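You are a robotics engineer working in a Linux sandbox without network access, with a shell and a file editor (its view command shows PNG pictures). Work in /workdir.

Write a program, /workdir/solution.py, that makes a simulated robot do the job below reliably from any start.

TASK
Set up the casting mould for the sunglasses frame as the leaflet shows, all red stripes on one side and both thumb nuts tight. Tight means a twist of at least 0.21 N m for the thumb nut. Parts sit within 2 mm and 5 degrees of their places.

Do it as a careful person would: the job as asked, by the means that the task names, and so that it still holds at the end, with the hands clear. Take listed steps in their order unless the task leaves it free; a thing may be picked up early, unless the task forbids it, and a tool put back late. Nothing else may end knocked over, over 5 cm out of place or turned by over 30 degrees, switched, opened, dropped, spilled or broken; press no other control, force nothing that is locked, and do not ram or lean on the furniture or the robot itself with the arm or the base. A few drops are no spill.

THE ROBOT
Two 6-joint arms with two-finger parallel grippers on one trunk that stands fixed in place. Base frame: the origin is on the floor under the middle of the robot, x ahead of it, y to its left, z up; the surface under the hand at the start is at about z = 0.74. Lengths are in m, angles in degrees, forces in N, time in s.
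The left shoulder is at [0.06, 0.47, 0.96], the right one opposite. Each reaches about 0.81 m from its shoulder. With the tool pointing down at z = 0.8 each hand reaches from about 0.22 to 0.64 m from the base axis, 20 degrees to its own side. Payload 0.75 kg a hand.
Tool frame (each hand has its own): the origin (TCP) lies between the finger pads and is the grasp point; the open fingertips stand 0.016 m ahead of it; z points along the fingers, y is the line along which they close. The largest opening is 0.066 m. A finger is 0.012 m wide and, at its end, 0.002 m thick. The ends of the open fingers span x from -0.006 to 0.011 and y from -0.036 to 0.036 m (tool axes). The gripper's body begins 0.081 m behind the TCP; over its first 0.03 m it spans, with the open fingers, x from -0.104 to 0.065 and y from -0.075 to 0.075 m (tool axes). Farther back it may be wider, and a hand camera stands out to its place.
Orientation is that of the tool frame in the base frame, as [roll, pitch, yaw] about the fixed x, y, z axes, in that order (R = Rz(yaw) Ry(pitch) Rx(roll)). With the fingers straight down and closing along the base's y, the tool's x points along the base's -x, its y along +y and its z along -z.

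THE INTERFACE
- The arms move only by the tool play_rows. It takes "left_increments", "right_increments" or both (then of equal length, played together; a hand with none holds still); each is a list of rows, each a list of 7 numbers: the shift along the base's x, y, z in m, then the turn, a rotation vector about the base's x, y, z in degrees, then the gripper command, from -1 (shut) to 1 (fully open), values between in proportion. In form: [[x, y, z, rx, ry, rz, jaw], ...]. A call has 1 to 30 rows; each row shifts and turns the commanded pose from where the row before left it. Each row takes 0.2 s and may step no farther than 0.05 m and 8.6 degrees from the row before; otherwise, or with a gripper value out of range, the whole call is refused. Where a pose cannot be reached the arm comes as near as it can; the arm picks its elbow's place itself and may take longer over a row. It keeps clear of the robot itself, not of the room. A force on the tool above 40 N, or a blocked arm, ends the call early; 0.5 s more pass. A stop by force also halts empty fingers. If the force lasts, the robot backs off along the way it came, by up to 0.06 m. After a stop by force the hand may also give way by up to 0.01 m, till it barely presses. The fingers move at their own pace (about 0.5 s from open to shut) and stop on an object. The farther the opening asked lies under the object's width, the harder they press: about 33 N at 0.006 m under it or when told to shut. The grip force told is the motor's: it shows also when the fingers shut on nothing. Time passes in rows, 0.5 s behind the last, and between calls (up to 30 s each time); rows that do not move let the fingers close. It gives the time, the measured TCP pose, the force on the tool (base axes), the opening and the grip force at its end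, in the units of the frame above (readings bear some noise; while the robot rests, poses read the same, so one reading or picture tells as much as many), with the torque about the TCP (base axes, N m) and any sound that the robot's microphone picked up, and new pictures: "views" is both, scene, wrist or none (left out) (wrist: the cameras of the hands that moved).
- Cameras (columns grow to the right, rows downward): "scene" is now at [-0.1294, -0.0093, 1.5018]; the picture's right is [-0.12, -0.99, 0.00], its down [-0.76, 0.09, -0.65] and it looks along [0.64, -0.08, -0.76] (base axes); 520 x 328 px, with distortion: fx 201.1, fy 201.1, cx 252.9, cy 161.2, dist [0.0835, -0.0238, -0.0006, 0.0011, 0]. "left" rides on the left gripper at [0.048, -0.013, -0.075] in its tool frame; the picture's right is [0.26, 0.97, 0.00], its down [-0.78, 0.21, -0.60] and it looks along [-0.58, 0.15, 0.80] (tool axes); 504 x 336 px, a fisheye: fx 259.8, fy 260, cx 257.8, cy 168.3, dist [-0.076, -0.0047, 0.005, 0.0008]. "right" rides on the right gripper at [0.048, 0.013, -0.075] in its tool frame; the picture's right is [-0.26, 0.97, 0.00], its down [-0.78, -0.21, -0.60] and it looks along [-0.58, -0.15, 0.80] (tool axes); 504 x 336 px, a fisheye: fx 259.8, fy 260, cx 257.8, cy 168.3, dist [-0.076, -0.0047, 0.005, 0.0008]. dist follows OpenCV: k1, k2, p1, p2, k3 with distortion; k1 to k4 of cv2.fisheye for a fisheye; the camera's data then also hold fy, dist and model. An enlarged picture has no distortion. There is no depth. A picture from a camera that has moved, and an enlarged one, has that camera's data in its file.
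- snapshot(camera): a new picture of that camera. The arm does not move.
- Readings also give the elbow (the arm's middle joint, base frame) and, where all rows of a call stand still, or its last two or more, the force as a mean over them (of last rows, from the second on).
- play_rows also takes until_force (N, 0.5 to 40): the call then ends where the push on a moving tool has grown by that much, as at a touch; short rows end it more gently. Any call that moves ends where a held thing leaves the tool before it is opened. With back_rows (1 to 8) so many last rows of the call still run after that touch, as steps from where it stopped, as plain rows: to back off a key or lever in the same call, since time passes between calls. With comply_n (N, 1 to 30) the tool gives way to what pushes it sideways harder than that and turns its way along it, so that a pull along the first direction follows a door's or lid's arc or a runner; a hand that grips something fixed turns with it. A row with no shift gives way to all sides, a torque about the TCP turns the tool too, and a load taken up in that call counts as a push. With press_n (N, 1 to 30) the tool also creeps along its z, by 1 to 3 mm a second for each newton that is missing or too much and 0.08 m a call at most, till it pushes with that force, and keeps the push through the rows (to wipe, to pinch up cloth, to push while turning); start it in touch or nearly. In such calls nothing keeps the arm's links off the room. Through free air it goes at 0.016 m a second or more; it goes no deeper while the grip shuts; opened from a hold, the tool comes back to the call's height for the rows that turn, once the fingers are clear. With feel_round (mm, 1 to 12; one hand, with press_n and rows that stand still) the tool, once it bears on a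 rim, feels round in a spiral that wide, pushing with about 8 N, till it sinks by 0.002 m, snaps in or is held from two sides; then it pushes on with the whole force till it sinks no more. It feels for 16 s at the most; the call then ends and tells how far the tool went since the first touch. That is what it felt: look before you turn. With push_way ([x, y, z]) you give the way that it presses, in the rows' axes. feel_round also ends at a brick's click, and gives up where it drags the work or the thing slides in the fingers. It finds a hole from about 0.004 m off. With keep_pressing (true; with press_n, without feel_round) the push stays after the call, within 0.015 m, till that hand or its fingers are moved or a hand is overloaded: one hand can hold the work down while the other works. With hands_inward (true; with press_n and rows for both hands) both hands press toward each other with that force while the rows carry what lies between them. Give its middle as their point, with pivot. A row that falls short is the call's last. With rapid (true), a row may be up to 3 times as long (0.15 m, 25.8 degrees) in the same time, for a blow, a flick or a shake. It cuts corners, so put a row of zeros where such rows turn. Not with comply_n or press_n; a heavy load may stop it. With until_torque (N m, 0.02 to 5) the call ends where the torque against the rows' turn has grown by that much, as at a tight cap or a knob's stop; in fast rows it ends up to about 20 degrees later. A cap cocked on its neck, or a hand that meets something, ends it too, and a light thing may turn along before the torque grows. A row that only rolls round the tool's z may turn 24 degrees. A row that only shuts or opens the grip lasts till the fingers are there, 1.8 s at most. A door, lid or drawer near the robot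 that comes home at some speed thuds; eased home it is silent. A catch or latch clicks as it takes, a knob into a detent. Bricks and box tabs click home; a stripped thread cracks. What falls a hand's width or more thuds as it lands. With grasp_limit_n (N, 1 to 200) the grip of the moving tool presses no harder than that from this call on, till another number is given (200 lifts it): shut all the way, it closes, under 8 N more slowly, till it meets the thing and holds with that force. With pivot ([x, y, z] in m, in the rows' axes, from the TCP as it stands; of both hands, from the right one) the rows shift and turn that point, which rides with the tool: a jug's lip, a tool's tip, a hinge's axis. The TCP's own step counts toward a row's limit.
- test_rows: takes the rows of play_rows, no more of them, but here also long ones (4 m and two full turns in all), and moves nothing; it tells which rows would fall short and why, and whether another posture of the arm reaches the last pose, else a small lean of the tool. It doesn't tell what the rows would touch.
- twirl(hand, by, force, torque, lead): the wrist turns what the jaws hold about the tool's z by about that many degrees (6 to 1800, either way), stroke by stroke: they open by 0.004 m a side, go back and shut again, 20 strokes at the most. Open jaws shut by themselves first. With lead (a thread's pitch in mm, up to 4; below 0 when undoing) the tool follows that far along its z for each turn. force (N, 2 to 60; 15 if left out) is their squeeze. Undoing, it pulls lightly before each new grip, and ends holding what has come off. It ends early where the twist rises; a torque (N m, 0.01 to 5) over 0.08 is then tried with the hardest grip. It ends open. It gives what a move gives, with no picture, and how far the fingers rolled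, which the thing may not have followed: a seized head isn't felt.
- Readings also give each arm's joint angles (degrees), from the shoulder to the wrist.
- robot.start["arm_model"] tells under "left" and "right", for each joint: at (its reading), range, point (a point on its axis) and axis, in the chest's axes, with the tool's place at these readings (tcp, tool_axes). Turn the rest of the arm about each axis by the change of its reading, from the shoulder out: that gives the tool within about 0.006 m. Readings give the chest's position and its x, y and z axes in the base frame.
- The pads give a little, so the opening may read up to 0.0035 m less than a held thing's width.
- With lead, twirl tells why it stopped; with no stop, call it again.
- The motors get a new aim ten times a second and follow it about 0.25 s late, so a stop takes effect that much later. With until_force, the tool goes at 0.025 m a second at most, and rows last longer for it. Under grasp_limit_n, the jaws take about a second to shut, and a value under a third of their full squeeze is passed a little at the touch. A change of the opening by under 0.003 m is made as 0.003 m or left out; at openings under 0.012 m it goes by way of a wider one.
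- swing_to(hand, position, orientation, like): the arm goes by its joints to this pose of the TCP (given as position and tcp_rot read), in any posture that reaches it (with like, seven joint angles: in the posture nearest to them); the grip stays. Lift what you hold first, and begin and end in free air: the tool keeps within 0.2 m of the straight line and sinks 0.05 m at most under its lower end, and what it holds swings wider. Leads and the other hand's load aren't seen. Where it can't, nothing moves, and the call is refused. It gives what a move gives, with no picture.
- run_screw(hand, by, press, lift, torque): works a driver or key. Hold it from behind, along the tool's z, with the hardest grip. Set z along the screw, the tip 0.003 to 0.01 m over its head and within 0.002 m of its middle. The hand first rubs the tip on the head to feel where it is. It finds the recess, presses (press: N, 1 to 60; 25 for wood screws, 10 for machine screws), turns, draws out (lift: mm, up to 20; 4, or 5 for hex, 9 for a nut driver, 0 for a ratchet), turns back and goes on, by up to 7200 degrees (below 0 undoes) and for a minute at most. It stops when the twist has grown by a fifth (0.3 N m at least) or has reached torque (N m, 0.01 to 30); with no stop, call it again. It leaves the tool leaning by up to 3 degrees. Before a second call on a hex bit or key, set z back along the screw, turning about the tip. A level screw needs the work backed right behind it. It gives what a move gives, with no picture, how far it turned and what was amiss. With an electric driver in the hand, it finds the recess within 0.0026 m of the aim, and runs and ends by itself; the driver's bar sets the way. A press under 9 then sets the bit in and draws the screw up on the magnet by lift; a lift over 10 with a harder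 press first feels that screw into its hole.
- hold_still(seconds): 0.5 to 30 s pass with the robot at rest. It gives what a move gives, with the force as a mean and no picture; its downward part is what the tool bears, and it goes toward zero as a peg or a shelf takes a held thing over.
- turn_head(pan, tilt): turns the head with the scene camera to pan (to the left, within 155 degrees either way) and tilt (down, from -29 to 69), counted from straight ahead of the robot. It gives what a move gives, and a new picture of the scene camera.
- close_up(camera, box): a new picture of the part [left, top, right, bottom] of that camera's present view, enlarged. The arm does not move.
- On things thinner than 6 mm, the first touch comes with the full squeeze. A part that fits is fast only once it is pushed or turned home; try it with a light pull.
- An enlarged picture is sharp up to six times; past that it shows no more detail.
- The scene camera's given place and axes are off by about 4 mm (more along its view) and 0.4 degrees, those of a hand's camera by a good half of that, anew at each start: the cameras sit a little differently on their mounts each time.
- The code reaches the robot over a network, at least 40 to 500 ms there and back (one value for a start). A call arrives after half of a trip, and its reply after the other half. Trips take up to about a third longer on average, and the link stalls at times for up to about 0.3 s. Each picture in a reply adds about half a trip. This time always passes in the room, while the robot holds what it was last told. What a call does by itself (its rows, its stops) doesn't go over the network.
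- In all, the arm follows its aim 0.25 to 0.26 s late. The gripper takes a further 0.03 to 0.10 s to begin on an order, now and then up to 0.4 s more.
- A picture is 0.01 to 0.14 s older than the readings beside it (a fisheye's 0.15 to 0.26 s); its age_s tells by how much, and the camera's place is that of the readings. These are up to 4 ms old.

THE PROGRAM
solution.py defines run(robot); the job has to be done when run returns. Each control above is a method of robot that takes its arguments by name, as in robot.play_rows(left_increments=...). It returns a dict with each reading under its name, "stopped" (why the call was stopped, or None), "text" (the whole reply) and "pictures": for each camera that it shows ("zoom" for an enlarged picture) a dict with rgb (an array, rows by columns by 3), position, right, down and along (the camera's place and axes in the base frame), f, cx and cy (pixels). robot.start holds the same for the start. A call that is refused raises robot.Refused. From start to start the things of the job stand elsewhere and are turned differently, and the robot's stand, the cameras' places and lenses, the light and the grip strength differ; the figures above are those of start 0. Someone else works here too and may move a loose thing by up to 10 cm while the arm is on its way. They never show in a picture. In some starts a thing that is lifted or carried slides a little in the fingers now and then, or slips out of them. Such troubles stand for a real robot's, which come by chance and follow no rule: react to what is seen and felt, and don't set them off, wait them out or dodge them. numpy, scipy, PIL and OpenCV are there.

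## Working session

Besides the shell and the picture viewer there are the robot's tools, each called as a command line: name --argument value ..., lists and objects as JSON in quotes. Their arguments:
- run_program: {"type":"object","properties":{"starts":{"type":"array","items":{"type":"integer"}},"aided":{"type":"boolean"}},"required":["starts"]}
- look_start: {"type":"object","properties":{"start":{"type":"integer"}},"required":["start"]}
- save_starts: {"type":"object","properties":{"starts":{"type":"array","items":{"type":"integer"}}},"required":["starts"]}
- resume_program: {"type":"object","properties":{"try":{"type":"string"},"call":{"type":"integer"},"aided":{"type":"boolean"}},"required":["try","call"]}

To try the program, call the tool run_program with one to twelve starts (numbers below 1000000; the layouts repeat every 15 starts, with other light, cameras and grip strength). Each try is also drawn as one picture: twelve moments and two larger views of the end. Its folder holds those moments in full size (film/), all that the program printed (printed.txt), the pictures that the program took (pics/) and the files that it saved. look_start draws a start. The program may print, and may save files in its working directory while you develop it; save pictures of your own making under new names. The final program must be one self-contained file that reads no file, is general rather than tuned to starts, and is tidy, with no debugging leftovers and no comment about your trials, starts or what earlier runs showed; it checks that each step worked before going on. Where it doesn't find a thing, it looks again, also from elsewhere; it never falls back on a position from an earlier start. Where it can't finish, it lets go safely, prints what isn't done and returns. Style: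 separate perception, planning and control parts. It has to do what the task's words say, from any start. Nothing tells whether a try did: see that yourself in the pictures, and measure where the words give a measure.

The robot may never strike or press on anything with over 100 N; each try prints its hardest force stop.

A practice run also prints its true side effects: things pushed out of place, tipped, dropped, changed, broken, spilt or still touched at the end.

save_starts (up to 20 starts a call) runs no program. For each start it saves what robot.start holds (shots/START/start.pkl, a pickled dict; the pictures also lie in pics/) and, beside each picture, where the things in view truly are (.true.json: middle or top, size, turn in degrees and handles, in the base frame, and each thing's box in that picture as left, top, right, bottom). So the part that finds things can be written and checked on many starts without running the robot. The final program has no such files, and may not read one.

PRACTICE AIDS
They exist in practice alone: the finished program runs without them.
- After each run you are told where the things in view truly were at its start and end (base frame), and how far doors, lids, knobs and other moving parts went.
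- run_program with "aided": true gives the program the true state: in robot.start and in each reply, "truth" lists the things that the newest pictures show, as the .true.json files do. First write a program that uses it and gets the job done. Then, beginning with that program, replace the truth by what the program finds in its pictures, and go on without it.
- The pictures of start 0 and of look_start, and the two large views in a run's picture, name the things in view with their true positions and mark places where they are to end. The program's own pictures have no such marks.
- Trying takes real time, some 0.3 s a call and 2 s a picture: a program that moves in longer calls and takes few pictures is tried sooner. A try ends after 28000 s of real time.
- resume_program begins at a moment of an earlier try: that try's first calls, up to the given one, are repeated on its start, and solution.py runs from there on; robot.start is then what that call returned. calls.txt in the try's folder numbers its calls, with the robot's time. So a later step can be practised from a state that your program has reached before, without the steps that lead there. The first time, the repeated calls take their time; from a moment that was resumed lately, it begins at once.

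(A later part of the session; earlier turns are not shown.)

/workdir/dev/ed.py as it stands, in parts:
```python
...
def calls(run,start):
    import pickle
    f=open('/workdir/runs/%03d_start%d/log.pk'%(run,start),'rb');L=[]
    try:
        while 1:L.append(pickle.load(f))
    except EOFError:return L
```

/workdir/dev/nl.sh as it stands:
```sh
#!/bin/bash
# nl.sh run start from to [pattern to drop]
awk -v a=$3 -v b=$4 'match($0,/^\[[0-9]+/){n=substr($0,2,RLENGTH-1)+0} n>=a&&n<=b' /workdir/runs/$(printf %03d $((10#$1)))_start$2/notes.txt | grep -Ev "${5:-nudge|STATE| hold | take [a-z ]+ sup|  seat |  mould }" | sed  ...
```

```bash
cd /workdir; cat src/i_job.py
```

```text
# How a part that does not go on is led round while it is pushed: each round's radius in mm and its force in N.
# Slender parts would tip over in the fingers, and get only the first three rounds.
FEELING = ((0.7, 3), (1.3, 3), (0.7, 7), (2, 3), (2.8, 3), (0.7, 14))
PUSHING = ((0.6, 4), (0.6, 9), (0.6, 16))


class Load:
    """A part in a hand: the grip that took it and its pose in the tool's frame."""

    def __init__(self, hand, thing, grip, held):
        self.hand, self.thing, self.grip, self.held, self.failures = hand, thing, grip, held, 0

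    @property
    def pose(self):
        return self.hand.pose @ self.held

    @property
    def is_held(self):
        return abs(self.hand.width + 1 * MM - self.grip.width) < 3.5 * MM

    def tool_at(self, pose, height=0.0):
        return raised(pose, height) @ inverse(self.held)


class Handling(Workplace):
    """Taking parts, setting them down and putting them into the mould."""

    def __init__(self, robot):
        super().__init__(robot)
        self.last_seen, self.mould_is_lost = {}, False

    def seat(self, step):
        return self.bolster.pose @ frame(None, np.array(step[1:]) * MM)

    def plan(self, thing, seat, without=(), keep_free=()):
        kind, obstacles = thing.kind, self.obstacles(thing, *without)
        models, grips = [self.models[side] for side in SIDES], grips_of(kind)
        if self.load:
            grip = self.load.grip
            grips = [Grip(inverse(self.load.held), grip.point, grip.line, grip.width, slack=3 * MM), *grips]
            start = InHand(SIDES.index(self.load.hand.side), grips)
        else:
            start = Station(models, kind, grips, thing.pose, obstacles)
        return plan_move(models, thing, grips, start, seat, obstacles,
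                         lambda: open_spots(models, self.table, [*self.things(thing), *keep_free], kind.solid.radius))

    def look_at(self, hand, thing, pose):
        """A wide and an enlarged picture, the better one for this part first."""
        pictures = [self.cameras.wide(hand.side), self.cameras.close(hand.side, apply(pose, thing.solid.corners), 14)]
        return pictures if thing.kind.large else pictures[::-1]

    def lose(self, thing, why):
        self.loose.remove(thing)
        self.last_seen[thing.kind] = thing.middle
        raise Trouble("the %s %s" % (thing.kind.name, why))

    def reach(self, hand, goal, point):
        """Lowers the open fingers round something; tells whether they got there."""
        hand.glide(hand.poised(goal, point, 30 * MM * way_in(goal)))
        for height, tolerance in ((19, 1.2), (8, 1.2), (2.5, 1.5), (0, 1.5)):
            hand.settle(shifted(goal, height * MM * way_in(goal)), point, tolerance * MM, free=height > 5)
        self.report("pinch", None, hand.error(goal, point))
        return np.linalg.norm(hand.error(goal, point)[:3]) < 4 * MM

    def pinch(self, thing, move):
        """Shuts the fingers on a part. Gives the pictures that it was aimed at by."""
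        hand, grip = self.hands[move.side], move.grip
        self.park(self.other(hand))
        thing.pose, hand.jaw = move.start, max(grip.opening(8 * MM), 36 * MM)
        above = raised(thing.pose @ grip.pose @ frame(None, (0, 0, -0.022)), 0.018)
        self.travel(hand, raised(above, self.passage(hand).rise(above)), rest=4)
        pictures, stands = self.look_at(hand, thing, thing.pose), abs(thing.pose[2, 2]) > 0.999
        match = fit(pictures, [thing.body], frame(None, thing.middle),
                    FLAT * ([1, 1, 1, 1, 1, 1.5] if stands else [1, 1, 1.5, 6, 6, 2]), self.obstacles(thing))
        if match.support < 0.45:
            self.lose(thing, "is not where it was")
        thing.pose, hand.jaw = match.motion @ thing.pose, grip.opening(3 * MM)
        if not self.reach(hand, thing.pose @ grip.pose, grip.point):
            self.lose(thing, "could not be reached")
        thing.home = thing.pose if thing.home is None else thing.home
        hand.set_jaw(0, rest=4)
        if hand.width > grip.width + 0.3 * MM and not thing.kind.large:
            raise Trouble("the fingers have shut on something beside the %s" % thing.kind.name)
        self.load = Load(hand, thing, grip, grip.squeezed(inverse(hand.pose) @ thing.pose))
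        if not self.load.is_held:
            raise Trouble("the fingers missed the %s" % thing.kind.name)
        return pictures

    def take(self, thing, move):
        self.pinch(thing, move)
        self.load.hand.model.shunned += (self.load.hand.pose,) * (not move.final)
        askew = move.grip.squeezed(inverse(self.load.hand.pose) @ thing.pose, flat=False)
        self.lift()
        self.check_hold(self.look_at(self.load.hand, thing, self.load.pose), askew)

    def lift(self):
        """Raises the load until it is clear of the table, and of the studs if it is on them."""
        load = self.load
        place = apply(inverse(self.bolster.pose), load.pose[:3, 3])
        on_mould = (np.abs(place[:2]) < [0.11, 0.03]).all()
        height = max((STUD_TOP + 12) * MM - place[2], 0) if on_mould else 35 * MM
        load.hand.glide(raised(load.hand.pose, height), 3 * MM, rest=3, free=not on_mould)

    def check_hold(self, pictures, *other_guesses):
        """Sees how the part sits in the fingers, where it may have slid; tells whether that could be made out."""
        load, options = self.load, []
        if not load.is_held:
            raise Trouble("the %s has slipped out of the fingers" % load.thing.kind.name)
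        tool = load.hand.model.true_pose(pictures[0].joints)
        guesses = [(load.held, (1, 0.4, 0.8, 1.5, 3, 1.5), 0.03), (load.held, (3.5, 0.5, 3.5, 2, 8, 2), 0)]
        for held, spread, bonus in guesses + [(held, (2, 0.5, 1.5, 4, 3, 1.5), 0) for held in other_guesses]:
            match = fit(pictures, [(load.thing.solid, tool @ held)], tool @ frame(None, load.grip.point),
                        np.array(spread) * np.repeat([MM, DEG], 3), self.obstacles(load.thing))
            options.append((match.support + bonus, inverse(tool) @ match.motion @ tool @ held))
        support, held = max(options, key=lambda option: option[0])
        load.held = held if support > 0.5 else load.held
        return support > 0.5

    def let_go(self, pose):
        hand, self.load.thing.pose = self.load.hand, pose
        hand.ease()
        self.load = None
        self.withdraw(hand)

    def withdraw(self, hand):
        hand.set_jaw(max(hand.width + 7 * MM, 12.5 * MM), rest=3)
        hand.glide(shifted(hand.pose, 35 * MM * way_in(hand.pose)), 3 * MM, rest=3)

    def put_down(self, pose):
        load = self.load
        self.travel(load.hand, load.hand.poised(load.tool_at(pose), load.grip.point, 30 * MM * UP), rest=3)
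        seen = self.check_hold(self.look_at(load.hand, load.thing, load.pose))
        for height in (18, 9, 4, 1, -2):
            load.hand.nudge(load.tool_at(pose, height * MM), load.grip.point, free=height > 2)
        self.let_go(shifted(pose, (load.pose[:3, 3] - pose[:3, 3]) * [1, 1, 0]))
        if not seen:
            self.lose(load.thing, "was set down askew")

    def sight_mould(self, pictures, point, *doubtful):
        """Notes where the mould stands. Gives the motion from there to where these pictures show its uppermost plate."""
        parts, anchor = [thing for thing in self.mould if thing not in doubtful], frame(None, point)
        if self.load:
            self.load.thing.pose = self.load.pose
        others, pictures = self.obstacles(*parts), sorted(pictures, key=lambda picture: picture.focal[0])
        bodies = [thing.body for thing in parts]
        whole = fit(pictures, bodies, anchor, FLAT * [1, 1, 2, 1, 1, 0.6], others)
        if whole.support < 0.64:
            whole = max(whole, fit(pictures, bodies, anchor, FLAT * [4, 4, 2, 1, 1, 2.5], others), key=lambda match: match.support)
        if whole.support < 0.5:
            self.mould_is_lost = True
            raise Trouble("the mould is not where it was")
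        plate = next((thing for thing in parts[::-1] if thing.kind in (CAVITY, COVER)), self.bolster)
        others += [(thing.solid, whole.motion @ thing.pose) for thing in parts if thing is not plate]
        match = align(pictures, [(plate.solid, whole.motion @ plate.pose)], anchor, FLAT / [3, 3, 1, 2, 2, 5], (4, 2), others)
        back = inverse(self.move_mould(whole.motion, point))
        return whole.motion @ back, match.motion @ whole.motion @ back

    def insert(self, step, turn):
        """Puts the load into its place, turned as planned."""
        load = self.load
        hand, thing, kind = load.hand, load.thing, load.thing.kind
        foot = kind.solid.middle * [1, 1, 0] + UP * kind.height * (turn[2, 2] < 0)
        mouth = shifted(load.tool_at(self.seat(step) @ turn, kind.entry), -0.065 * self.bolster.pose[:3, 1] * kind.large)
        self.travel(hand, hand.poised(mouth, apply(load.held, foot), 26 * MM * UP))
        hand.nudge(raised(mouth, 15 * MM), apply(load.held, foot), rest=4)
        pictures = self.look_at(hand, thing, load.pose)
        if not self.check_hold(pictures):
            raise Trouble("the %s is not to be made out in the fingers" % kind.name)
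        seen = self.sight_mould(pictures, apply(raised(self.seat(step) @ turn, kind.entry), foot))[kind not in (BAR, WASHER, NUT)]
        goal, tip = load.tool_at(seen @ self.seat(step) @ turn), apply(load.held, foot)
        poised = hand.poised(raised(goal, kind.entry / 2), tip, (kind.entry / 2 + 14 * MM) * UP)
        if np.abs(hand.error(poised, tip) / np.repeat([6 * MM, 1 * DEG], 3)).max() > 1:
            hand.glide(poised)
        end = max(THREAD * (kind is NUT), self.headroom(goal))
        level, goal = self.sink(hand, goal, tip, kind.entry, end)
        if level > (kind.slip + 2 * MM if kind.large else max(kind.entry - 2.5 * MM, end + 2.5 * MM)):
            raise Trouble("the %s does not go into its place" % kind.name)
        self.leave(step, turn, raised(goal, end))

    def headroom(self, goal):
        """How far above its goal the hand has to stop, lest the fingertips meet the mould."""
        load = self.load
        return next((height for height in np.arange(0, load.thing.kind.slip, 1 * MM) if clearance(
            hand_bodies(raised(goal, height), load.hand.width), self.obstacles(load.thing), 1 * MM) > 0), load.thing.kind.slip)

    def sink(self, hand, goal, tip, entry, end):
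        """Lowers a part from the mouth of its place, feeling about where it does not go on.

        Gives the height at which it has stopped, and the goal as the place has guided it.
        """
        hand.nudge(raised(goal, entry + 8 * MM), tip)
        hand.settle(raised(goal, entry + 3.5 * MM), tip, 0.4 * MM)
        self.report("near", None, hand.error(raised(goal, entry), tip))
        level, feeling = entry, FEELING if self.load.thing.kind.solid.radius > 0.025 else FEELING[:3]
        while level > end + 1.5 * MM:
            needed = max(level - 2.2 * MM, end + 1.5 * MM)
            hand.nudge(raised(goal, max(level - (4 if level > entry - 3 * MM else 7) * MM, end - 1 * MM)), tip, free=False)
            self.report("sink", None, hand.error(goal, tip))
            for radius, force in feeling if hand.error(goal, tip)[2] > end + 3.5 * MM else PUSHING:
                if hand.error(goal, tip)[2] > needed:
                    hand.bear([shifted(goal, offset) for offset in ring(0, radius * MM, 10) + [0]], tip, force)
                    self.report("bear", None, radius, force, hand.error(goal, tip))
            level = hand.error(goal, tip)[2]
            if level > needed:
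                return level, goal
            goal = shifted(goal, hand.error(goal, tip)[:3] * [0.3, 0.3, 0])
        hand.bear([goal], tip, 4)
        self.report("home", None, hand.error(goal, tip))
        return hand.error(goal, tip)[2], goal

    def leave(self, step, turn, goal):
        """Lets go of a part in its place. It would wedge if the fingers still drew it aside."""
        hand, thing, point = self.load.hand, self.load.thing, self.load.grip.point
        for _ in range(0 if thing.kind.large else 4):
            if np.hypot(*hand.error(goal, point)[:2]) > 0.6 * MM:
                hand.bear([goal], point, 2)
                self.report("centre", None, hand.error(goal, point))
        self.let_go(self.load.pose)
        self.confirm(hand, thing, step, turn)

    def confirm(self, hand, thing, step, turn):
        """Counts a part as being in its place, unless a look shows otherwise."""
        self.loose.remove(thing)
        self.mould.append(thing)
        thing.pose = raised(self.seat(step) @ turn, THREAD * (thing.kind is NUT))
        thing.step, thing.done = step, thing.kind is not NUT
        self.inspect(hand, [thing])
        for model in self.models.values():
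            model.shunned = ()

    def turn_at(self, step, thing):
        """Of the turns that leave a part alike, the one that it would have in its place."""
        return max(thing.kind.alike, key=lambda turn: np.sum((self.seat(step) @ turn * thing.pose)[:3, :3]))

    def set_upright(self, thing, move, step):
        """Rights a part that leans in its place. If it is wedged there, pulling it out would lift the plate."""
        seen = self.sight_mould(self.pinch(thing, move), thing.middle)[1]
        turn = self.turn_at(step, thing)
        goal = self.load.tool_at(seen @ self.seat(step) @ turn)
        beyond = shifted(goal, -1.2 * MM * unit(self.load.hand.error(goal, move.grip.point)[:3] * [1, 1, 0]))
        self.load.hand.bear([goal, beyond, beyond, beyond, goal], move.grip.point, 1)
        self.leave(step, turn, goal)

    def study(self, hand, thing):
        """Pictures of a part in the mould, with their camera's pose in the mould's own frame."""
        pictures = self.look_at(hand, thing, thing.pose)
        seen = self.sight_mould(pictures, thing.middle, thing)[1]
        back = inverse(seen @ self.bolster.pose)
        return [Picture(picture.data, back @ picture.pose, carried(back, picture.blockers)) for picture in pictures]

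    def measure(self, pictures, thing):
        """A part's pose in the mould, what share of its tolerance it is off its place, and the match that tells so.

        The bar and the washers have more leeway, since the nuts will press them flat.
        """
        back = inverse(self.bolster.pose)
        foot = frame(None, apply(back, thing.middle) - UP * thing.kind.height / 2)
        match = fit(pictures, carried(back, [thing.body]), foot, np.array([0.5, 0.5, 2, 3, 3, 1.5]) * np.repeat([MM, DEG], 3),
                    carried(back, self.obstacles(thing)))
        pose = self.bolster.pose @ match.motion @ back @ thing.pose
        off, lean = apply(pose, thing.solid.corners) - apply(thing.pose, thing.solid.corners), np.hypot(*match.motion[:2, 2])
        self.report("seat", thing, "side %.1f high %.1f..%.1f lean %.1f" % (np.linalg.norm(off[:, :2], axis=1).max() / MM, off[:, 2].min() / MM, off[:, 2].max() / MM, lean / DEG), match, len(pictures))
        share = max(np.linalg.norm(off[:, :2], axis=1).max() / (2 * MM), off[:, 2].max() / (2 * MM), lean / (3 * DEG))
        return pose, share / (2 if thing.kind in (BAR, WASHER) else 1), match

    def inspect(self, hand, things):
        """Looks at parts in the mould, in doubt from several sides. One that is not in its place counts as loose again."""
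        if Passage(hand.model, OPEN, [], self.obstacles()).room(hand.q, 3 * MM) >= 3 * MM:
            hand.set_jaw(OPEN, rest=3)
        views, findings = {thing: [] for thing in things}, {}
        for _ in itertools.chain([None], self.look_round(hand, [np.mean([thing.middle for thing in things], axis=0)] * 3, 0.15)):
            for thing in list(views):
                views[thing][:0] = self.study(hand, thing)
                findings[thing] = _, off, match = self.measure(views[thing], thing)
                if off < 0.75 and match.support > 0.6 and match.count > 25:
                    del views[thing], findings[thing]
            if not views:
                return
        for thing, (pose, off, match) in findings.items():
            if match.support < 0.45 or off > 1 + 0.2 * thing.faults:
                self.mould.remove(thing)
                self.loose.append(thing)
                thing.pose, thing.step, thing.done, thing.faults = pose, None, False, thing.faults + 1
                if match.support < 0.45:
                    self.lose(thing, "is not to be seen in its place")
                raise Trouble("the %s does not sit right" % thing.kind.name)
```

```bash
cd /workdir; dev/nl.sh 32 26 955 1000; echo ......; dev/nl.sh 32 26 1340 1420
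```

```text
955 turned thumb nut False 0.16 0.0266 87.96608168338261
958 step 14 thumb nut
958 stroke thumb nut left 23 11.063372637754897
962 fit sight_mould mm [1.18 -0.89 -0.6] deg [0.05 0.16 -0.34] sup 0.65 n 1673
962 fit sight_nut mm [-0.27 -0.33 -0.26] deg [0.13 -0.12 -0.59] sup 0.71 n 430
962 nut thumb nut 3.7383065763262335 [423.84 -89.21] -90.91837353737236 sup 0.71 n 430
962 YAW cover -91 clamp -91 thumb -32
962 TRUTH thumb n [429 7 804]
973 pinch [0.84 -0.01 -0.57] [-0.38 -0.19 -0.08]
975 turned thumb nut False 0.16 0.0266 88.68042801336273
978 STOPPED play_rows stopped in row 14 (left hand): the force on the tool passed its limit at 40 N (the readings are from after the stop); the commanded pose is now the 
978 TROUBLE the left arm was stopped: stopped in row 14 (left hand): the force on the tool passed its limit at 40 N (the readings are from after the stop); the commanded 
978 step 14 thumb nut
982 stroke thumb nut left 22 11.063372637754897
985 fit sight_mould mm [-5.29 3.08 -0.47] deg [-0.21 0.7 0.26] sup 0.30 n 1561
985 fit sight_mould mm [-8.46 3.02 0.32] deg [-0.07 -0.02 2.47] sup 0.60 n 1623
985 fit sight_nut mm [-0.34 0.21 -1.21] deg [-0.06 -0.09 1.02] sup 0.71 n 422
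985 nut thumb nut 2.527403700654407 [419.56 -86.17] -88.44360578476012 sup 0.71 n 422
985 YAW cover -89 clamp -88 thumb 169
985 TRUTH thumb n [421 10 804]
997 pinch [-0.67 0.03 1.46] [1.13 0.91 -0.03]
999 turned thumb nut False 0.09 0.0269 79.38640096091667
......
1340 wrench thumb nut [np.float64(0.11), np.float64(0.19), np.float64(0.21), np.float64(0.14)] 0.0245 [-0.14 -0.98 -2.56] [-0.33 -0.12 0.51] [-1.2 -1.6 0.9]
1341 YAW cover -93 clamp -93 thumb -59
1349 wrench thumb nut [np.float64(0.1), np.float64(0.25), np.float64(0.31), np.float64(0.2)] 0.0241 [0.15 0.42 -3.48] [0.06 -0.23 0.8] [-1.1 -0.9 0.3]
1350 YAW cover -93 clamp -93 thumb -60
1354 step 16 funnel
1354 plan funnel right cost 0.72 w34 final True lean 20>20 q [42. 33. 91. 14. 39. 138.] end [427. -87. 773.]
1359 fit pinch mm [-0.12 -0.54 1.02] deg [0.01 0. -0.02] sup 0.80 n 386
1365 pinch [-0.13 0.83 -0.9] [0.08 0.06 -0.21]
1369 fit check_hold mm [1.58 0.15 0.87] deg [-0.42 0.54 0.2] sup 0.81 n 351
1369 fit check_hold mm [1.59 0.16 0.87] deg [-0.54 0.61 0.46] sup 0.81 n 351
1369 fit check_hold mm [1.59 0.16 0.86] deg [-0.25 0.58 0.27] sup 0.81 n 351
1369 carry 16 funnel
1369 replan funnel right cost 0.65 w34 final True lean 20>20 q [42. 33. 91. 14. 39. 137.] end [427. -87. 773.]
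1373 fit check_hold mm [0.04 0.01 0.07] deg [-0.34 0.29 0.34] sup 0.81 n 351
1373 fit check_hold mm [0.04 0.01 0.05] deg [0.24 0.3 -0.94] sup 0.82 n 376
1373 fit sight_mould mm [-0.46 -1.05 -0.72] deg [0.01 -0.42 -0.5] sup 0.73 n 2942
1376 near [-0.03 0.37 3.25] [-0.11 0.18 0.03]
1377 sink [0.52 0.04 6.8] [-0.33 0.14 -0.01]
1378 bear 0.7 3 [-0.02 -0.15 6.79] [-0.47 0.38 0.06]
1379 bear 1.3 3 [-0.59 -1.58 4.17] [-0.62 0.61 -0.18]
1380 sink [0.2 -1.16 1.26] [-0.65 0.52 -0.22]
1381 home [0.08 0.08 0.5] [-0.45 0.46 -0.03]
1383 STOPPED play_rows stopped in row 1 (right hand): the force on the tool passed its limit at 67 N (the readings are from after the stop); the commanded pose is now the
1383 TROUBLE the right arm was stopped: stopped in row 1 (right hand): the force on the tool passed its limit at 67 N (the readings are from after the stop); the commande
1383 step 16 funnel
1387 plan funnel right cost 0.60 w34 final True lean 0>0 q [47. 44. 67. -2. 68. -27.] end [427. -88. 773.]
1391 fit pinch mm [0.15 1.36 0.04] deg [0.31 -0.37 0.31] sup 0.80 n 510
1398 pinch [-0.26 -0.05 0.48] [-0.55 0.54 -0.07]
1399 fit sight_mould mm [0.08 1. -0.59] deg [-0.38 -0.37 0.01] sup 0.79 n 2270
1406 fit sight_mould mm [-0.09 -0.03 -0.53] deg [-0.46 -0.33 -0.02] sup 0.78 n 2437
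1406 fit measure mm [0.13 0.11 0.03] deg [-0.03 0.65 -0.04] sup 0.79 n 510
1406 TRUTH pouring [430 -89 795] bolster [413 -88 775]
1406 step 17 riser
1406 plan riser right cost 0.61 w12 final True lean 5>5 q [52. 49. 60. 3. 67. 127.] end [396. -18. 773.]
1410 fit pinch mm [0.12 -0.59 0.96] deg [-0.15 -0.17 2.44] sup 0.78 n 281
1417 pinch [-0.77 0.71 -0.35] [0.23 0.22 0.11]
```

```bash
cd /workdir/dev; export PYTHONPATH=/workdir/dev; python3 tr.py 32 26 973 981 left; python3 tr.py 32 26 1376 1388 right; python3 -c "
from ed import *
c=calls(32,26)
print(type(c))
" ; sed -n 1,30p tr.py; cat ed.py
```

```text
973 r 2 [0 1 0 0 0 0] jaw42 | [429.5   2.8 813.7] F [-5  9  1] Tz 0.0 w41.6 g0 j6 87.4 
974 r 4 [0 0 0 0 0 0] jaw0 | [429.6   2.8 813.5] F [-14  23  -1] Tz -0.12 w26.6 g28 j6 87.4 
975 r 23 [   0    5   -6    7   -9 -164] jaw0 | [425.7   2.7 812.6] F [-19  18   1] Tz 0.16 w26.6 g28 j6 -88.7 
976 r 2 [-2 -2  1 -1  0  0] jaw0 | [425.9   2.5 812.4] F [ 14 -17   9] Tz -0.1 w26.6 g28 j6 -88.9 
977 r 3 [0 0 0 0 0 0] jaw34 | [425.1   4.8 806.4] F [  8 -11   2] Tz -0.06 w33.6 g0 j6 -89.2 
978 r 17 [ 0 -1 51 -2 -1  0] jaw34 | [417.8   9.4 808. ] F [ 4 -5 -3] Tz -0.08 w33.9 g1 j6 -88.8 STOP
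979 r 0   | [417.7   9.6 807.2] F [ 2 -4 -3] Tz -0.03 w33.9 g0 j6 -88.8 
980 r 2 [ 2 -2  8 -1 -1  0] jaw34 | [417.6   9.7 808. ] F [-17  18  -9] Tz 0.07 w33.9 g1 j6 -88.8 
981 r 3 [0 0 0 0 0 0] jaw41 | [418.    9.1 809. ] F [-6  6 -3] Tz 0.03 w40.9 g0 j6 -88.9 
1376 r 2 [0 0 1 0 0 0] jaw0 | [426.  -95.5 832. ] F [-5 -3  3] Tz 0.12 w32.9 g29 j6 137.9 
1377 r 6 [ -1  -1 -10  -1   0   0] jaw0 | [426.5 -95.6 828.6] F [-1 -2  5] Tz 0.0 w32.9 g28 j6 138.0 
1378 r 16 [0 0 3 0 0 0] jaw0 | [426.2 -95.7 828.6] F [-2 -2  1] Tz 0.01 w32.5 g28 j6 138.2 
1379 r 16 [ 0 -1 -1  0  0  0] jaw0 | [425.8 -97.  826. ] F [-1  1  2] Tz -0.02 w32.5 g28 j6 138.3 
1380 r 4 [ 1  1 -5  0  0  0] jaw0 | [426.3 -97.  823.1] F [ 0 -1  5] Tz 0.11 w32.5 g28 j6 138.2 
1381 r 8 [1 0 2 0 0 0] jaw0 | [426.2 -96.3 822.3] F [-2 -2  4] Tz -0.01 w32.5 g28 j6 137.8 
1382 r 2 [0 0 1 0 0 0] jaw0 | [426.2 -96.3 822.3] F [1 1 3] Tz -0.01 w32.5 g28 j6 137.8 
1383 r 3 [0 0 0 0 0 0] jaw40 | [428.6 -97.4 826.1] F [0 0 1] Tz 0.03 w39.5 g0 j6 137.6 STOP
1384 r 2 [1 1 5 0 0 0] jaw40 | [427.8 -96.7 826.1] F [ 0 -2  0] Tz 0.01 w39.5 g0 j6 138.1 
1385 r 3 [0 0 0 0 0 0] jaw46 | [427.9 -96.7 826.2] F [2 1 0] Tz 0.0 w46.5 g0 j6 138.1 
1386 r 17 [ 5  4 56  1 -2  0] jaw46 | [430.5 -93.4 868.2] F [ 3  2 -8] Tz -0.06 w46.5 g0 j6 140.2 
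1387 r 0   | [430.6 -93.2 868.7] F [ 4  3 -7] Tz -0.07 w46.5 g0 j6 140.2 
1388 r 30 [ -1  10 -18 -34 -21 160] jaw50 | [432.6 -82.1 870.2] F [ -9 -12   0] Tz -0.03 w49.7 g0 j6 -11.7 
<class 'list'>
import sys,numpy as np
from ed import calls
np.set_printoptions(precision=1,suppress=True,linewidth=200)
run,st,a,b=map(int,sys.argv[1:5]);side=sys.argv[5]
L=[c for c in calls(run,st) if 'r' in c]
for n,c in enumerate(L):
    if a<=n<=b and side+'_position' in c['r']:
        r=c['r'];rows=c['kw'].get(side+'_increments')
        print(n,'r',len(rows) if rows else 0,(np.array(rows)[:,:6].sum(0)*[1e3,1e3,1e3,1,1,1]).round(0).astype(int) if rows else '', 'jaw%.0f'%((rows[-1][6]+1)*33) if rows else '','|',np.array(r[side+'_position'])*1e3,'F',np.array(r[side+'_contact_force']).round(0).astype(int),'Tz',r[side+'_ft_torque'][2],'w%.1f g%.0f'%(r[side+'_width']*1e3,r[side+'_grasp_force']),'j6',r[side+'_joint angles'][-1],'STOP' if r['stopped'] else '')
def sub(f,a,b):
    f='/workdir/src/'+f;s=open(f).read(); assert s.count(a)==1,(f,a,s.count(a)); open(f,'w').write(s.replace(a,b))
def cut(f,a,b,new=''):
    f='/workdir/src/'+f;s=open(f).read(); assert s.count(a)==1,(f,a,s.count(a)); i=s.index(a); j=s.index(b,i) if b else len(s); open(f,'w').write(s[:i]+new+s[j:])
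def calls(run,start):
    import pickle
    f=open('/workdir/runs/%03d_start%d/log.pk'%(run,start),'rb');L=[]
    try:
        while 1:L.append(pickle.load(f))
    except EOFError:return L
```

```bash
cd /workdir/dev; export PYTHONPATH=/workdir/dev; python3 - <<'E'
from ed import *
L=[c for c in calls(32,26) if 'r' in c]
for n in (978,1381,1382,1383,1384):
    print(n, L[n]['kw'] if n!=978 and n!=1381 else '', L[n]['r']['text'][:1500]); print()
E
cat mt.py | head -30; ls ../runs/032_start26 | head -20; ls ../runs/032_start26/pics | wc -l; grep -h -i "hardest" ../runs/03[0-2]_start*/*.txt | head -30
```

```text
978  time: 1982.1
left_position: [0.4178, 0.0094, 0.808]
left_tcp_rot: [180.0, 11.0, 45.3]
left_contact_force: [4.5, -5.1, -3.2]
left_ft_torque: [0.39, 0.26, -0.08]
left_width: 0.0339
left_grasp_force: 0.9
left_joint angles: [48.4, 58.2, 0.0, 44.1, 11.2, 77.3, -88.8]
left_elbow: [0.25, 0.256, 1.068]
right_position: [0.2518, -0.4653, 1.0509]
right_tcp_rot: [-178.2, 1.2, -178.5]
right_contact_force: [0.9, 0.0, 0.2]
right_ft_torque: [-0.02, -0.01, 0.03]
right_width: 0.0661
right_grasp_force: 0.1
right_joint angles: [3.3, -32.7, 0.0, 121.6, -1.8, 90.1, 1.7]
right_elbow: [-0.052, -0.4758, 1.2449]
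left joints allow a turn about the tool's z of: [80.0, -260.0]
chest position: [-0.0, 0.0, 0.9601]
chest axes: [[1.0, 0.0, -0.0001], [0.0, 1.0, 0.0001], [0.0001, -0.0001, 1.0]]
head pan, tilt: [0.0, 43.9]
stops so far: 1, the hardest at 40 N
stopped in row 14 (left hand): the force on the tool passed its limit at 40 N (the readings are from after the stop); the commanded pose is now the measured one

1381  time: 2856.0
left_position: [0.2526, 0.4216, 1.0498]
left_tcp_rot: [-179.3, 1.5, -178.8]
left_contact_force: [-0.1, 0.4, 1.2]
left_ft_torque: [0.0, -0.02, -0.03]
left_width: 0.049
left_grasp_force: 0.1
left_joint angles: [13.8, -31.7, 0.0, 121.1, 0.3, 89.0, 15.0]
left_elbow: [-0.0442, 0.4961, 1.2471]
right_position: [0.4262, -0.0963, 0.8223]
right_tcp_rot: [178.5, -18.9, 75.3]
right_contact_force: [-1.7, -2.5, 4.2]
right_ft_torque: [-0.01, -0.1, -0.01]
right_width: 0.0325
right_grasp_force: 28.0
right_joint angles: [42.2, 33.5, 0.0, 90.1, 13.8, 40.4, 137.8]
right_elbow: [0.219, -0.3249, 1.177]
right joints allow a turn about the tool's z of: [30.0, -310.0]
chest position: [-0.0002, 0.0, 0.9601]
chest axes: [[1.0, 0.0, 0.0001], [0.0, 1.0, 0.0], [-0.0001, 0.0, 1.0]]
head pan, tilt: [0.0, 43.9]
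stops so far: 1, the hardest at 40 N

1382 {'right_increments': [[np.float64(0.00022542148552578967), np.float64(0.00011853261095280676), np.float64(0.001009267472226294), np.float64(0.06282780336787369), np.float64(-0.08258632877902376), np.float64(-0.0329459780202365), -1.0], [0.0, 0.0, 0.0, 0.0, 0.0, 0.0, -1.0]]} time: 2857.1
left_position: [0.2526, 0.4216, 1.0498]
left_tcp_rot: [-179.3, 1.5, -178.8]
left_contact_force: [0.1, 0.0, -0.5]
left_ft_torque: [-0.02, -0.02, -0.01]
left_width: 0.049
left_grasp_force: 0.0
left_joint angles: [13.8, -31.7, 0.0, 121.1, 0.3, 89.0, 15.0]
left_elbow: [-0.0442, 0.4961, 1.2471]
right_position: [0.4262, -0.0963, 0.8223]
right_tcp_rot: [178.5, -18.9, 75.3]
right_contact_force: [1.4, 1.1, 3.0]
right_ft_torque: [-0.01, -0.09, -0.01]
right_width: 0.0325
right_grasp_force: 27.9
right_joint angles: [42.2, 33.5, 0.0, 90.1, 13.8, 40.4, 137.8]
right_elbow: [0.219, -0.3249, 1.177]
right joints allow a turn about the tool's z of: [30.0, -310.0]
chest position: [-0.0001, 0.0, 0.9601]
chest axes: [[1.0, 0.0, 0.0], [0.0, 1.0, 0.0], [0.0, 0.0, 1.0]]
head pan, tilt: [0.0, 43.9]
stops so far: 1, the hardest at 40 N

1383 {'right_increments': [[0.0, 0.0, 0.0, 0.0, 0.0, 0.0, 0.19696969696969702], [0.0, 0.0, 0.0, 0.0, 0.0, 0.0, 0.19696969696969702], [0.0, 0.0, 0.0, 0.0, 0.0, 0.0, 0.19696969696969702]]} time: 2858.3
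left_position: [0.2526, 0.4216, 1.0498]
left_tcp_rot: [-179.3, 1.5, -178.8]
left_contact_force: [-0.9, 0.3, 0.0]
left_mean force: [0.49, 0.21, -0.05]
left_ft_torque: [-0.02, -0.01, 0.03]
left_width: 0.049
left_grasp_force: 0.1
left_joint angles: [13.8, -31.7, 0.0, 121.1, 0.3, 89.0, 15.0]
left_elbow: [-0.0442, 0.4961, 1.2471]
right_position: [0.4286, -0.0974, 0.8261]
right_tcp_rot: [178.4, -19.2, 75.1]
right_contact_force: [-0.3, -0.5, 1.3]
right_mean force: [-0.3, -2.77, 8.76]
right_ft_torque: [-0.08, -0.04, 0.03]
right_width: 0.0395
right_grasp_force: 0.2
right_joint angles: [41.9, 33.1, 0.0, 90.0, 14.0, 40.5, 137.6]
right_elbow: [0.2188, -0.327, 1.1789]
right joints allow a turn about the tool's z of: [30.0, -310.0]
chest position: [-0.0001, 0.0, 0.9601]
chest axes: [[1.0, 0.0, 0.0], [0.0, 1.0, 0.0], [0.0, 0.0, 1.0]]
head pan, tilt: [0.0, 43.9]
stops so far: 2, the hardest at 67 N
stopped in row 1 (right hand): the force on the tool passed its limit at 67 N (the readings are from after the stop); the commanded pose is now the measured one

1384 {'right_increments': [[np.float64(0.0011787545132140864), np.float64(0.0010569003559972034), np.float64(0.00534339608430523), np.float64(0.4039894722426517), np.float64(-0.4505669914811297), np.float64(1.2380011252818364e-14), 0.19696969696969702], [0.0, 0.0, 0.0, 0.0, 0.0, 0.0, 0.19696969696969702]]} time: 2859.4
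left_position: [0.2526, 0.4216, 1.0498]
left_tcp_rot: [-179.3, 1.5, -178.8]
left_contact_force: [0.4, -0.3, 0.7]
left_ft_torque: [-0.02, 0.03, -0.02]
left_width: 0.049
left_grasp_force: 0.0
left_joint angles: [13.8, -31.7, 0.0, 121.1, 0.3, 89.0, 15.0]
left_elbow: [-0.0442, 0.4961, 1.2471]
right_position: [0.4278, -0.0967, 0.8261]
right_tcp_rot: [178.2, -19.1, 75.2]
right_contact_force: [0.2, -1.7, 0.3]
right_ft_torque: [-0.09, 0.22, 0.01]
right_width: 0.0395
right_grasp_force: 0.0
right_joint angles: [42.1, 33.1, 0.0, 90.0, 13.5, 40.5, 138.1]
right_elbow: [0.2188, -0.327, 1.1789]
right joints allow a turn about the tool's z of: [30.0, -310.0]
chest position: [-0.0001, 0.0, 0.9601]
chest axes: [[1.0, 0.0, 0.0], [0.0, 1.0, 0.0], [0.0, 0.0, 1.0]]
head pan, tilt: [0.0, 43.9]
stops so far: 2, the hardest at 67 N

import sys,cv2,numpy as np,glob
# mt.py RUN START call:name ... -> v/a.png (first 504 px of each dbg picture, or all with +)
run,st=int(sys.argv[1]),sys.argv[2];ims=[]
for a in sys.argv[3:]:
    s=st
    if '/' in a: s,a=a.split('/')
    c,n=(a.rstrip('+').split(':')+[''])[:2]
    f=sorted(glob.glob('/workdir/runs/%03d_start%s/dbg_%04d_%s*.jpg'%(run,s,int(c),n)))[0];im=cv2.imread(f)
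    for k in range(im.shape[1]//504 if a.endswith('+') else 1):
        t=cv2.resize(im[:,504*k:504*k+504],(400,400),interpolation=cv2.INTER_AREA);cv2.putText(t,s+'/'+a,(5,15),0,.5,(0,255,255),1);ims.append(t)
n=min(len(ims),3)
while len(ims)%n: ims.append(ims[0]*0)
cv2.imwrite('/workdir/v/a.png',np.vstack([np.hstack(ims[i:i+n]) for i in range(0,len(ims),n)]))
calls.txt
dbg_0087_pinch.jpg
dbg_0098_check_hold.jpg
dbg_0102_check_hold.jpg
dbg_0113_sight_mould.jpg
dbg_0123_sight_mould.jpg
dbg_0165_sight_mould.jpg
dbg_0171_pinch.jpg
dbg_0182_check_hold.jpg
dbg_0186_check_hold.jpg
dbg_0186_sight_mould.jpg
dbg_0208_measure.jpg
dbg_0208_sight_mould.jpg
dbg_0211_measure.jpg
dbg_0211_sight_mould.jpg
dbg_0214_pinch.jpg
dbg_0225_check_hold.jpg
dbg_0229_check_hold.jpg
dbg_0229_sight_mould.jpg
dbg_0247_measure.jpg
646
```

```bash
cd /workdir/dev; export PYTHONPATH=/workdir/dev; ls ../runs/032_start26 | grep -E "dbg_13[5-9]|dbg_140"; python3 mt.py 32 26 1369:check_hold+ 1373:sight_mould+ 1391:pinch+; cat ../src/c_parts.py
```

```text
dbg_1359_pinch.jpg
dbg_1369_check_hold.jpg
dbg_1373_check_hold.jpg
dbg_1373_sight_mould.jpg
dbg_1391_pinch.jpg
dbg_1399_sight_mould.jpg
dbg_1406_measure.jpg
dbg_1406_sight_mould.jpg


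class Kind:
    """A sort of part: its shape, the turns that leave it alike, and where the fingertips may pinch it.

    A pinch is a point in the part, the bearing of the line along which the fingers close, and the width there.
    `entry` is how far the part travels from the mouth of its place to its seat, and `slip` how much of that
    it may go by itself. `lies` holds the other ways in which it rests: tipped by an angle towards a bearing.
    """

    def __init__(self, name, colour, solid, pinches, entry, slip, folds=1, flips=False, lies=(), rolls=(0,), cap=99):
        self.name, self.colour, self.solid, self.pinches, self.rolls = name, colour, solid.finish(), pinches, rolls
        self.entry, self.slip, self.round, self.large = entry * MM, slip * MM, folds > 2, solid.radius > 0.05
        rests = [rot_y(tilt * DEG) @ rot_z(-bearing * DEG) for tilt, bearing in ((0, 0), *lies)]
        self.rests = np.array([frame(axes, -(axes @ solid.middle) * [1, 1, 0] - UP * (solid.corners @ axes[2]).min()) for axes in rests])
        self.height, self.cap = solid.corners[:, 2].max(), cap * MM
        self.turns = np.array([frame(rot_z(2 * np.pi * k / folds)) for k in range(folds)])
        self.alike = np.r_[self.turns, frame(rot_y(np.pi), UP * self.height) @ self.turns] if flips else self.turns

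    def probes(self):
        """Points within the part, and points a little outside it."""
        low, high = self.solid.corners.min(0) - 4 * MM, self.solid.corners.max(0) + 4 * MM
        points = np.random.default_rng(0).uniform(low, high, (6000, 3))
        depth = np.min([(points @ planes[:, :3].T + planes[:, 3]).max(1) for planes in self.solid.planes], axis=0)
        shows = points[:, 2] > self.height - self.cap
        return points[shows & (depth < 0)][:60], points[shows & (depth > 1.5 * MM) & (depth < 4 * MM)][:60]


class Thing:
    """A body in the room.

    A part knows where it was first picked up, its step of the leaflet once it is in the mould, whether that is done,
    how often it was found sitting badly and, for a nut, whether it has met its seat and how many strokes proved it tight.
    """

    home, step, done, faults, snug, proofs = None, None, False, 0, False, 0

    def __init__(self, solid, pose, kind=None, colours=()):
        self.solid, self.pose, self.kind = solid, pose, kind
        self.colours = [kind.colour] + ["pale"] * (kind.colour == "grey") if kind else colours

    @property
    def body(self):
        return self.solid, self.pose

    @property
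    def middle(self):
        return apply(self.pose, self.solid.middle)


ROUND = 24
STUD, STUD_TOP = 97, 70
BOARD, BLOCKS = 12 * MM, 19 * MM
THREAD, TIGHT = 7.5 * MM, 0.21
LENS = np.array([(24, 17), (23.4, 18.4), (22.1, 19), (-23.5, 19), (-24.8, 18.4), (-25.4, 17), (-25.3, 9.8), (-24, 1.3),
                 (-18.8, -12.9), (-16.1, -15.5), (-9.8, -18.3), (-6.1, -19), (6, -19), (9.4, -18.5), (16.4, -15.8),
                 (18.9, -13.2), (20.2, -10.4), (23.6, 1.9), (24, 5.1)])
NOSE = rounded([(4.5, 10), (-4.5, 10), (-9, -10), (9, -10)], 2)


def mirrored(outline, side):
    return (outline * [side, 1])[::side]


def pin_shape(radius, height, chamfer):
    return Solid(0.7).prism(circle(radius), 0, height, chamfer, chamfer)


def lens_kind(colour, side):
    solid = Solid(1).prism(mirrored(LENS, side), 0, 22, 1.2, 1.2).hole(circle(4.5), 22, 1.2, True)
    pinches = [((0, 0, 14), 90, 38), ((0, 0, 16.5), 90, 38), ((-0.7 * side, 10, 14), 0, 49.4)]
    return Kind(colour + " lens core", colour, solid, pinches, 16, 1.5, lies=[(90, 90), (180, 0)])


def plate_shape(height, chamfer, level, gap, rim):
    """What the cavity plate and the cover share: the stripe, the holes for studs and pins, the places of the cores."""
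    solid = Solid(1.2).prism(box(224, 60, 5), 0, height, top=chamfer)
    for side in (-1, 1):
        solid.hole(circle(4.65, STUD * side), height, chamfer).hole(circle(3.35, 82 * side, -20 * side), height, chamfer)
        solid.hole(mirrored(grown(LENS, gap) + [35, 0], side), level, rim)
        solid.hole(box(6 + 2 * gap, 10 + 2 * gap, 0, 68 * side, 11), level, rim)
    solid.hole(grown(NOSE, gap) + [0, -9], level, rim)
    return solid.mark(np.insert(box(60, 5.2, 0, 30, height / 2), 1, -30, axis=1))


def cavity_shape():
    solid = plate_shape(14, 0.4, 9, 0.35, 0)
    return solid.hole(circle(4.45, -35), 4).hole(circle(4.45, 35), 4)


def cover_shape():
    solid = plate_shape(12, 0.6, 12, 0.75, 0.6).hole(circle(4.35, 0, 18), 12, 0.6)
    return solid.hole(circle(3.45, -68, -17), 12, 0.6).hole(circle(3.45, 68, -17), 12, 0.6)


def bar_shape():
    solid = Solid(1.2).prism(box(220, 18, 3), 0, 8, top=0.6)
    return solid.hole(circle(4.65, -STUD), 8, 0.6).hole(circle(4.65, STUD), 8, 0.6)


def bolster_shape():
    solid = Solid(1.2).prism(box(248, 90, 6), 0, 14, top=0.5)
    for side in (-1, 1):
        solid.turned([(3.95, 14), (3.95, STUD_TOP - 1.8), (3, STUD_TOP)], STUD * side, stands=True)
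        solid.hole(circle(4.15, 35 * side), 14, 0.5)
    return solid.mark(np.c_[box(60, 6, 0, 30, -38), np.full(4, 14)]).finish()


def board_shape():
    return Solid(3).prism(box(250, 250), 0, 12).finish()


def peg_shape():
    """What stands up from the board of the small parts."""
    solid = Solid(0.8).turned([(3.3, 12), (3.3, 22)], 22, -28, True).turned([(3.3, 12), (3.3, 22)], 22, -89.5, True)
    return solid.prism(box(14.4, 21.6, 0, 22, 36), 12, 18.5).prism(box(14.4, 21.6, 0, 22, 92), 12, 18.5).finish()


def on_axis(width, *heights):
    return [((0, 0, z), 0, width) for z in heights]


ON_SIDE, ON_HEAD = (90, 0), (180, 0)
CORE_PIN = Kind("core pin", "pale", pin_shape(4, 28, 1.2), on_axis(8, 19, 22), 8, 1, ROUND, True, [ON_SIDE], cap=3)
GUIDE_PIN = Kind("guide pin", "black", pin_shape(3, 22, 1), on_axis(6, 15, 17.5), 10, 1, ROUND, True, [ON_SIDE])
BLUE_CORE, YELLOW_CORE = lens_kind("blue", -1), lens_kind("yellow", 1)
INSERT = Kind("hinge insert", "yellow", Solid(0.7).prism(box(6, 10), 0, 22, 1, 1),
              [((0, 0, z), bearing, width) for z in (15, 17.5) for bearing, width in ((0, 6), (90, 10))],
              5, 1.5, 2, True, [ON_SIDE, (90, 90)])
NOSE_CORE = Kind("nose core", "orange", Solid(0.8).prism(NOSE, 0, 22, 1.2, 1.2),
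                 [pinch for z in (15, 17.5) for pinch in (((0, 0, z), 90, 20), ((0, -3, z), 0, 17.5))],
                 10, 1.5, 1, True, [(90, -90), (90, 12.7)])
CAVITY = Kind("cavity plate", "grey", cavity_shape(), [((0, 0, z), 90, 60) for z in (4.5, 6, 8)], 56, 2)
COVER = Kind("cover plate", "teal", cover_shape(), [((0, 0, z), 90, 60) for z in (4, 5.5, 7)], 42, 2)
BAR = Kind("clamp bar", "black", bar_shape(), [((0, 0, z), 90, 18) for z in (3, 4.5)], 30, 8, rolls=(0, -10, 10, -19, 19, -26, 26))
WASHER = Kind("washer", "pale", Solid(0.7).prism(circle(10), 0, 5, 0.3, 0.3).hole(circle(4.35), 5, 1, True), on_axis(20, 0.8, 2),
              22, 4, ROUND, True)
NUT = Kind("thumb nut", "yellow", Solid(0.8).prism(circle(8.5), 0, 5).prism(circle(13.85), 5, 15).hole(circle(4.35), 15, 0, True),
           on_axis(28, 8, 10), 17, 0, ROUND, lies=[ON_SIDE, ON_HEAD])
FUNNEL = Kind("funnel", "red", Solid(1).prism(circle(4), 0, 7, bottom=0.8).prism(circle(6.9), 7, 18)
              .turned([(6.9, 18), (16.9, 33.6), (16.9, 45)]).hole(circle(13.9), 45), on_axis(34, 37, 39.5),
              7, 0, ROUND, lies=[(70, 0), ON_HEAD])
RISER = Kind("riser", "pale", Solid(0.8).prism(circle(3.1), 0, 7, bottom=0.6).prism(circle(6), 7, 45).hole(circle(2.95), 45),
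             on_axis(12, 27, 35, 40), 7, 0, ROUND, lies=[ON_SIDE, ON_HEAD])
STUD_FOOT = Kind("stud", "pale", pin_shape(4, 20, 1), on_axis(8, 7, 10), 0, 0, ROUND)

# The leaflet: each part's kind and its place on the bolster, with x to the right and y to the back.
LEAFLET = [(CORE_PIN, 35, 0, 6), (CORE_PIN, -35, 0, 6), (CAVITY, 0, 0, 14), (BLUE_CORE, -35, 0, 18), (YELLOW_CORE, 35, 0, 18),
           (INSERT, -68, 11, 18), (INSERT, 68, 11, 18), (NOSE_CORE, 0, -9, 18), (GUIDE_PIN, -82, 20, 18), (GUIDE_PIN, 82, -20, 18),
           (COVER, 0, 0, 28), (BAR, 0, 0, 40), (WASHER, -STUD, 0, 48), (WASHER, STUD, 0, 48), (NUT, -STUD, 0, 53), (NUT, STUD, 0, 53),
           (FUNNEL, 0, 18, 33), (RISER, -68, -17, 33), (RISER, 68, -17, 33)]


def finger_ring(back, front, inner, outer, z):
    return box(front - back, outer - inner, 0, (front + back) / 2, (inner + outer) / 2), z


FINGERTIP = Solid(0.8).loft([finger_ring(-20.2, 19.3, 5.4, 24.6, -36), finger_ring(-0.9, 9.2, 0, 1.4, 16)]).finish()
FINGER = (Solid(3).loft([finger_ring(-20.2, 19.3, 5.4, 24.6, -36), finger_ring(-0.9, 9.2, 0, 1.4, 16)])
          .loft([finger_ring(-22, 22, 7, 28, -78), finger_ring(-30, 30, 6.8, 29, -54), finger_ring(-25, 28, 6, 28, -42),
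                 finger_ring(-20.2, 19.3, 5.4, 24.6, -36)]).finish())
RAIL = Solid(5).prism(box(50, 154, 0, -5), -102, -78).finish()
PALM = (Solid(5).prism(box(58, 162, 0, -5), -106, -74).prism(box(70, 62, 0, -6), -220, -106)
        .plate([(20, -84), (45, -74), (57, -70), (68, -81), (60, -96), (20, -96)], -25, 25)
        .plate([(-104, -93), (-120, -117), (-75, -142), (-40, -140), (-40, -117)], -28, 28).finish())
FOREARM = Solid(10).prism(box(90, 90), -20, 330).finish()
UPPER_ARM = Solid(10).prism(box(90, 100), 100, 340).finish()
PINCH = np.array([4, 0, 15.5]) * MM


def hand_bodies(tool, width, palm=RAIL, finger=FINGER):
    """The fingers and the body behind them."""
    fingers = [(finger, tool @ frame(np.diag([1, side, 1]), (0, side * width / 2, 0))) for side in (1, -1)]
    return fingers + [(palm, tool)] * bool(palm)


# Colours as redness, blueness and brightness counted from the table's, each with how far it may stray.
COLOURS = {"table": ((0, 0, -0.2), (0.03, 0.04, 0.35)), "wood": ((0.28, -0.21, 0.1), (0.07, 0.1, 0.5)),
           "grey": ((0.13, 0.1, 0.2), (0.045, 0.07, 0.4)), "teal": ((-0.65, -0.05, -0.2), (0.25, 0.15, 0.6)),
           "black": ((0.1, 0.05, -1.7), (0.25, 0.25, 0.45)), "red": ((1.25, -0.3, -0.6), (0.25, 0.25, 1)),
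           "blue": ((-0.3, 0.57, -0.3), (0.2, 0.15, 1)), "orange": ((0.7, -0.72, -0.2), (0.1, 0.25, 0.7)),
           "yellow": ((0.32, -1.25, -0.4), (0.13, 0.36, 1)), "pale": ((0.17, 0.02, 0.1), (0.05, 0.065, 0.7))}

DECK = Thing(Solid(20).prism(box(500, 1200, 0, -70), 0, 100).finish(), frame(None, UP * TABLE), colours=COLOURS)


def likeness(tints, colour):
    """From 0 to 1. Where the picture is burnt out, a colour looks less red than it is."""
    middle, spread = np.float32(COLOURS[colour])
    off, burnt = tints[..., :3] - middle, tints[..., 3]
    off[..., 0] += np.clip(-off[..., 0], 0, 0.15 * burnt)
    off[..., 1] -= np.clip(off[..., 1], 0, 0.3 * burnt * max(-middle[1], 0))
    return (1 - burnt * (colour == "table")) / (1 + (off ** 2 @ spread ** -2) ** 2 / 9)Traceback (most recent call last):
  File "/workdir/dev/mt.py", line 1, in <module>
    import sys,cv2,numpy as np,glob
ModuleNotFoundError: No module named 'cv2'
```

View /workdir/v/a.png

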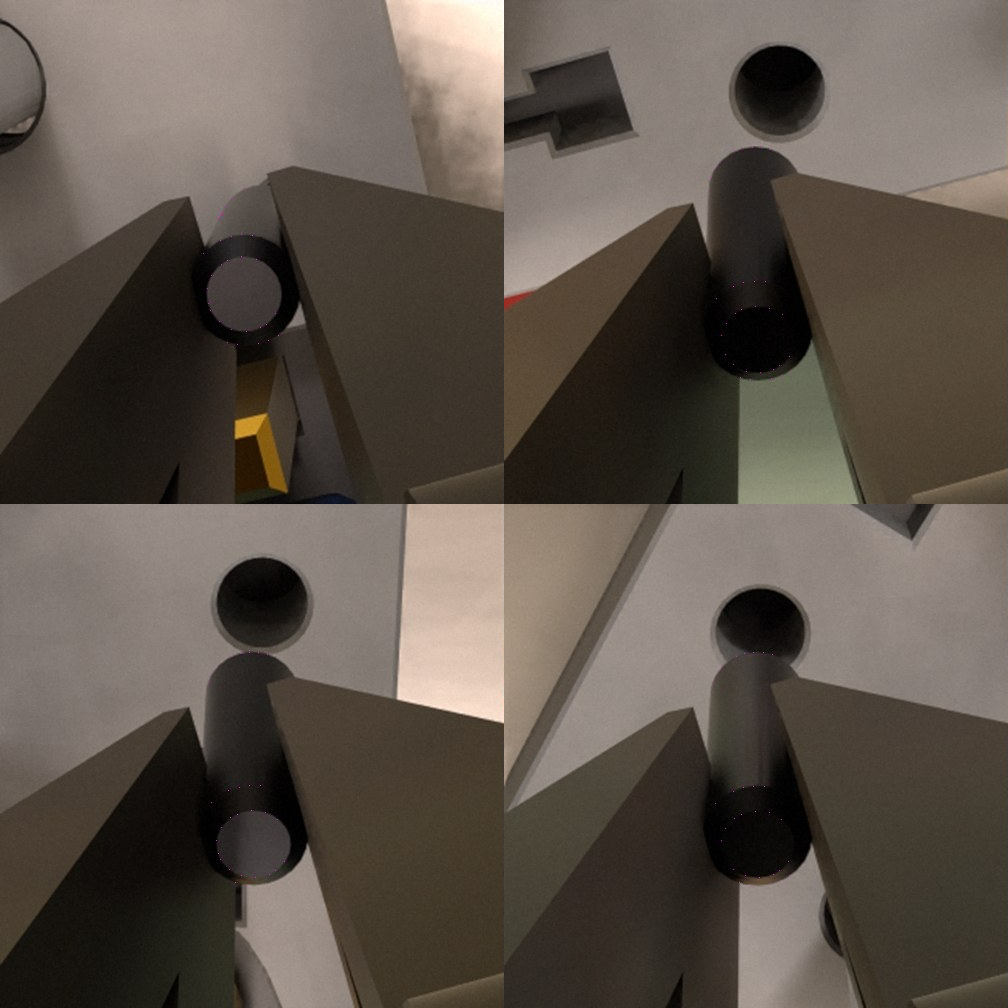

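```bash
cd /workdir/dev; echo $PYTHONPATH; python3 mt.py 32 26 1369:check_hold+ 1373:sight_mould+ 1391:pinch+
```

```text
(no output)
```

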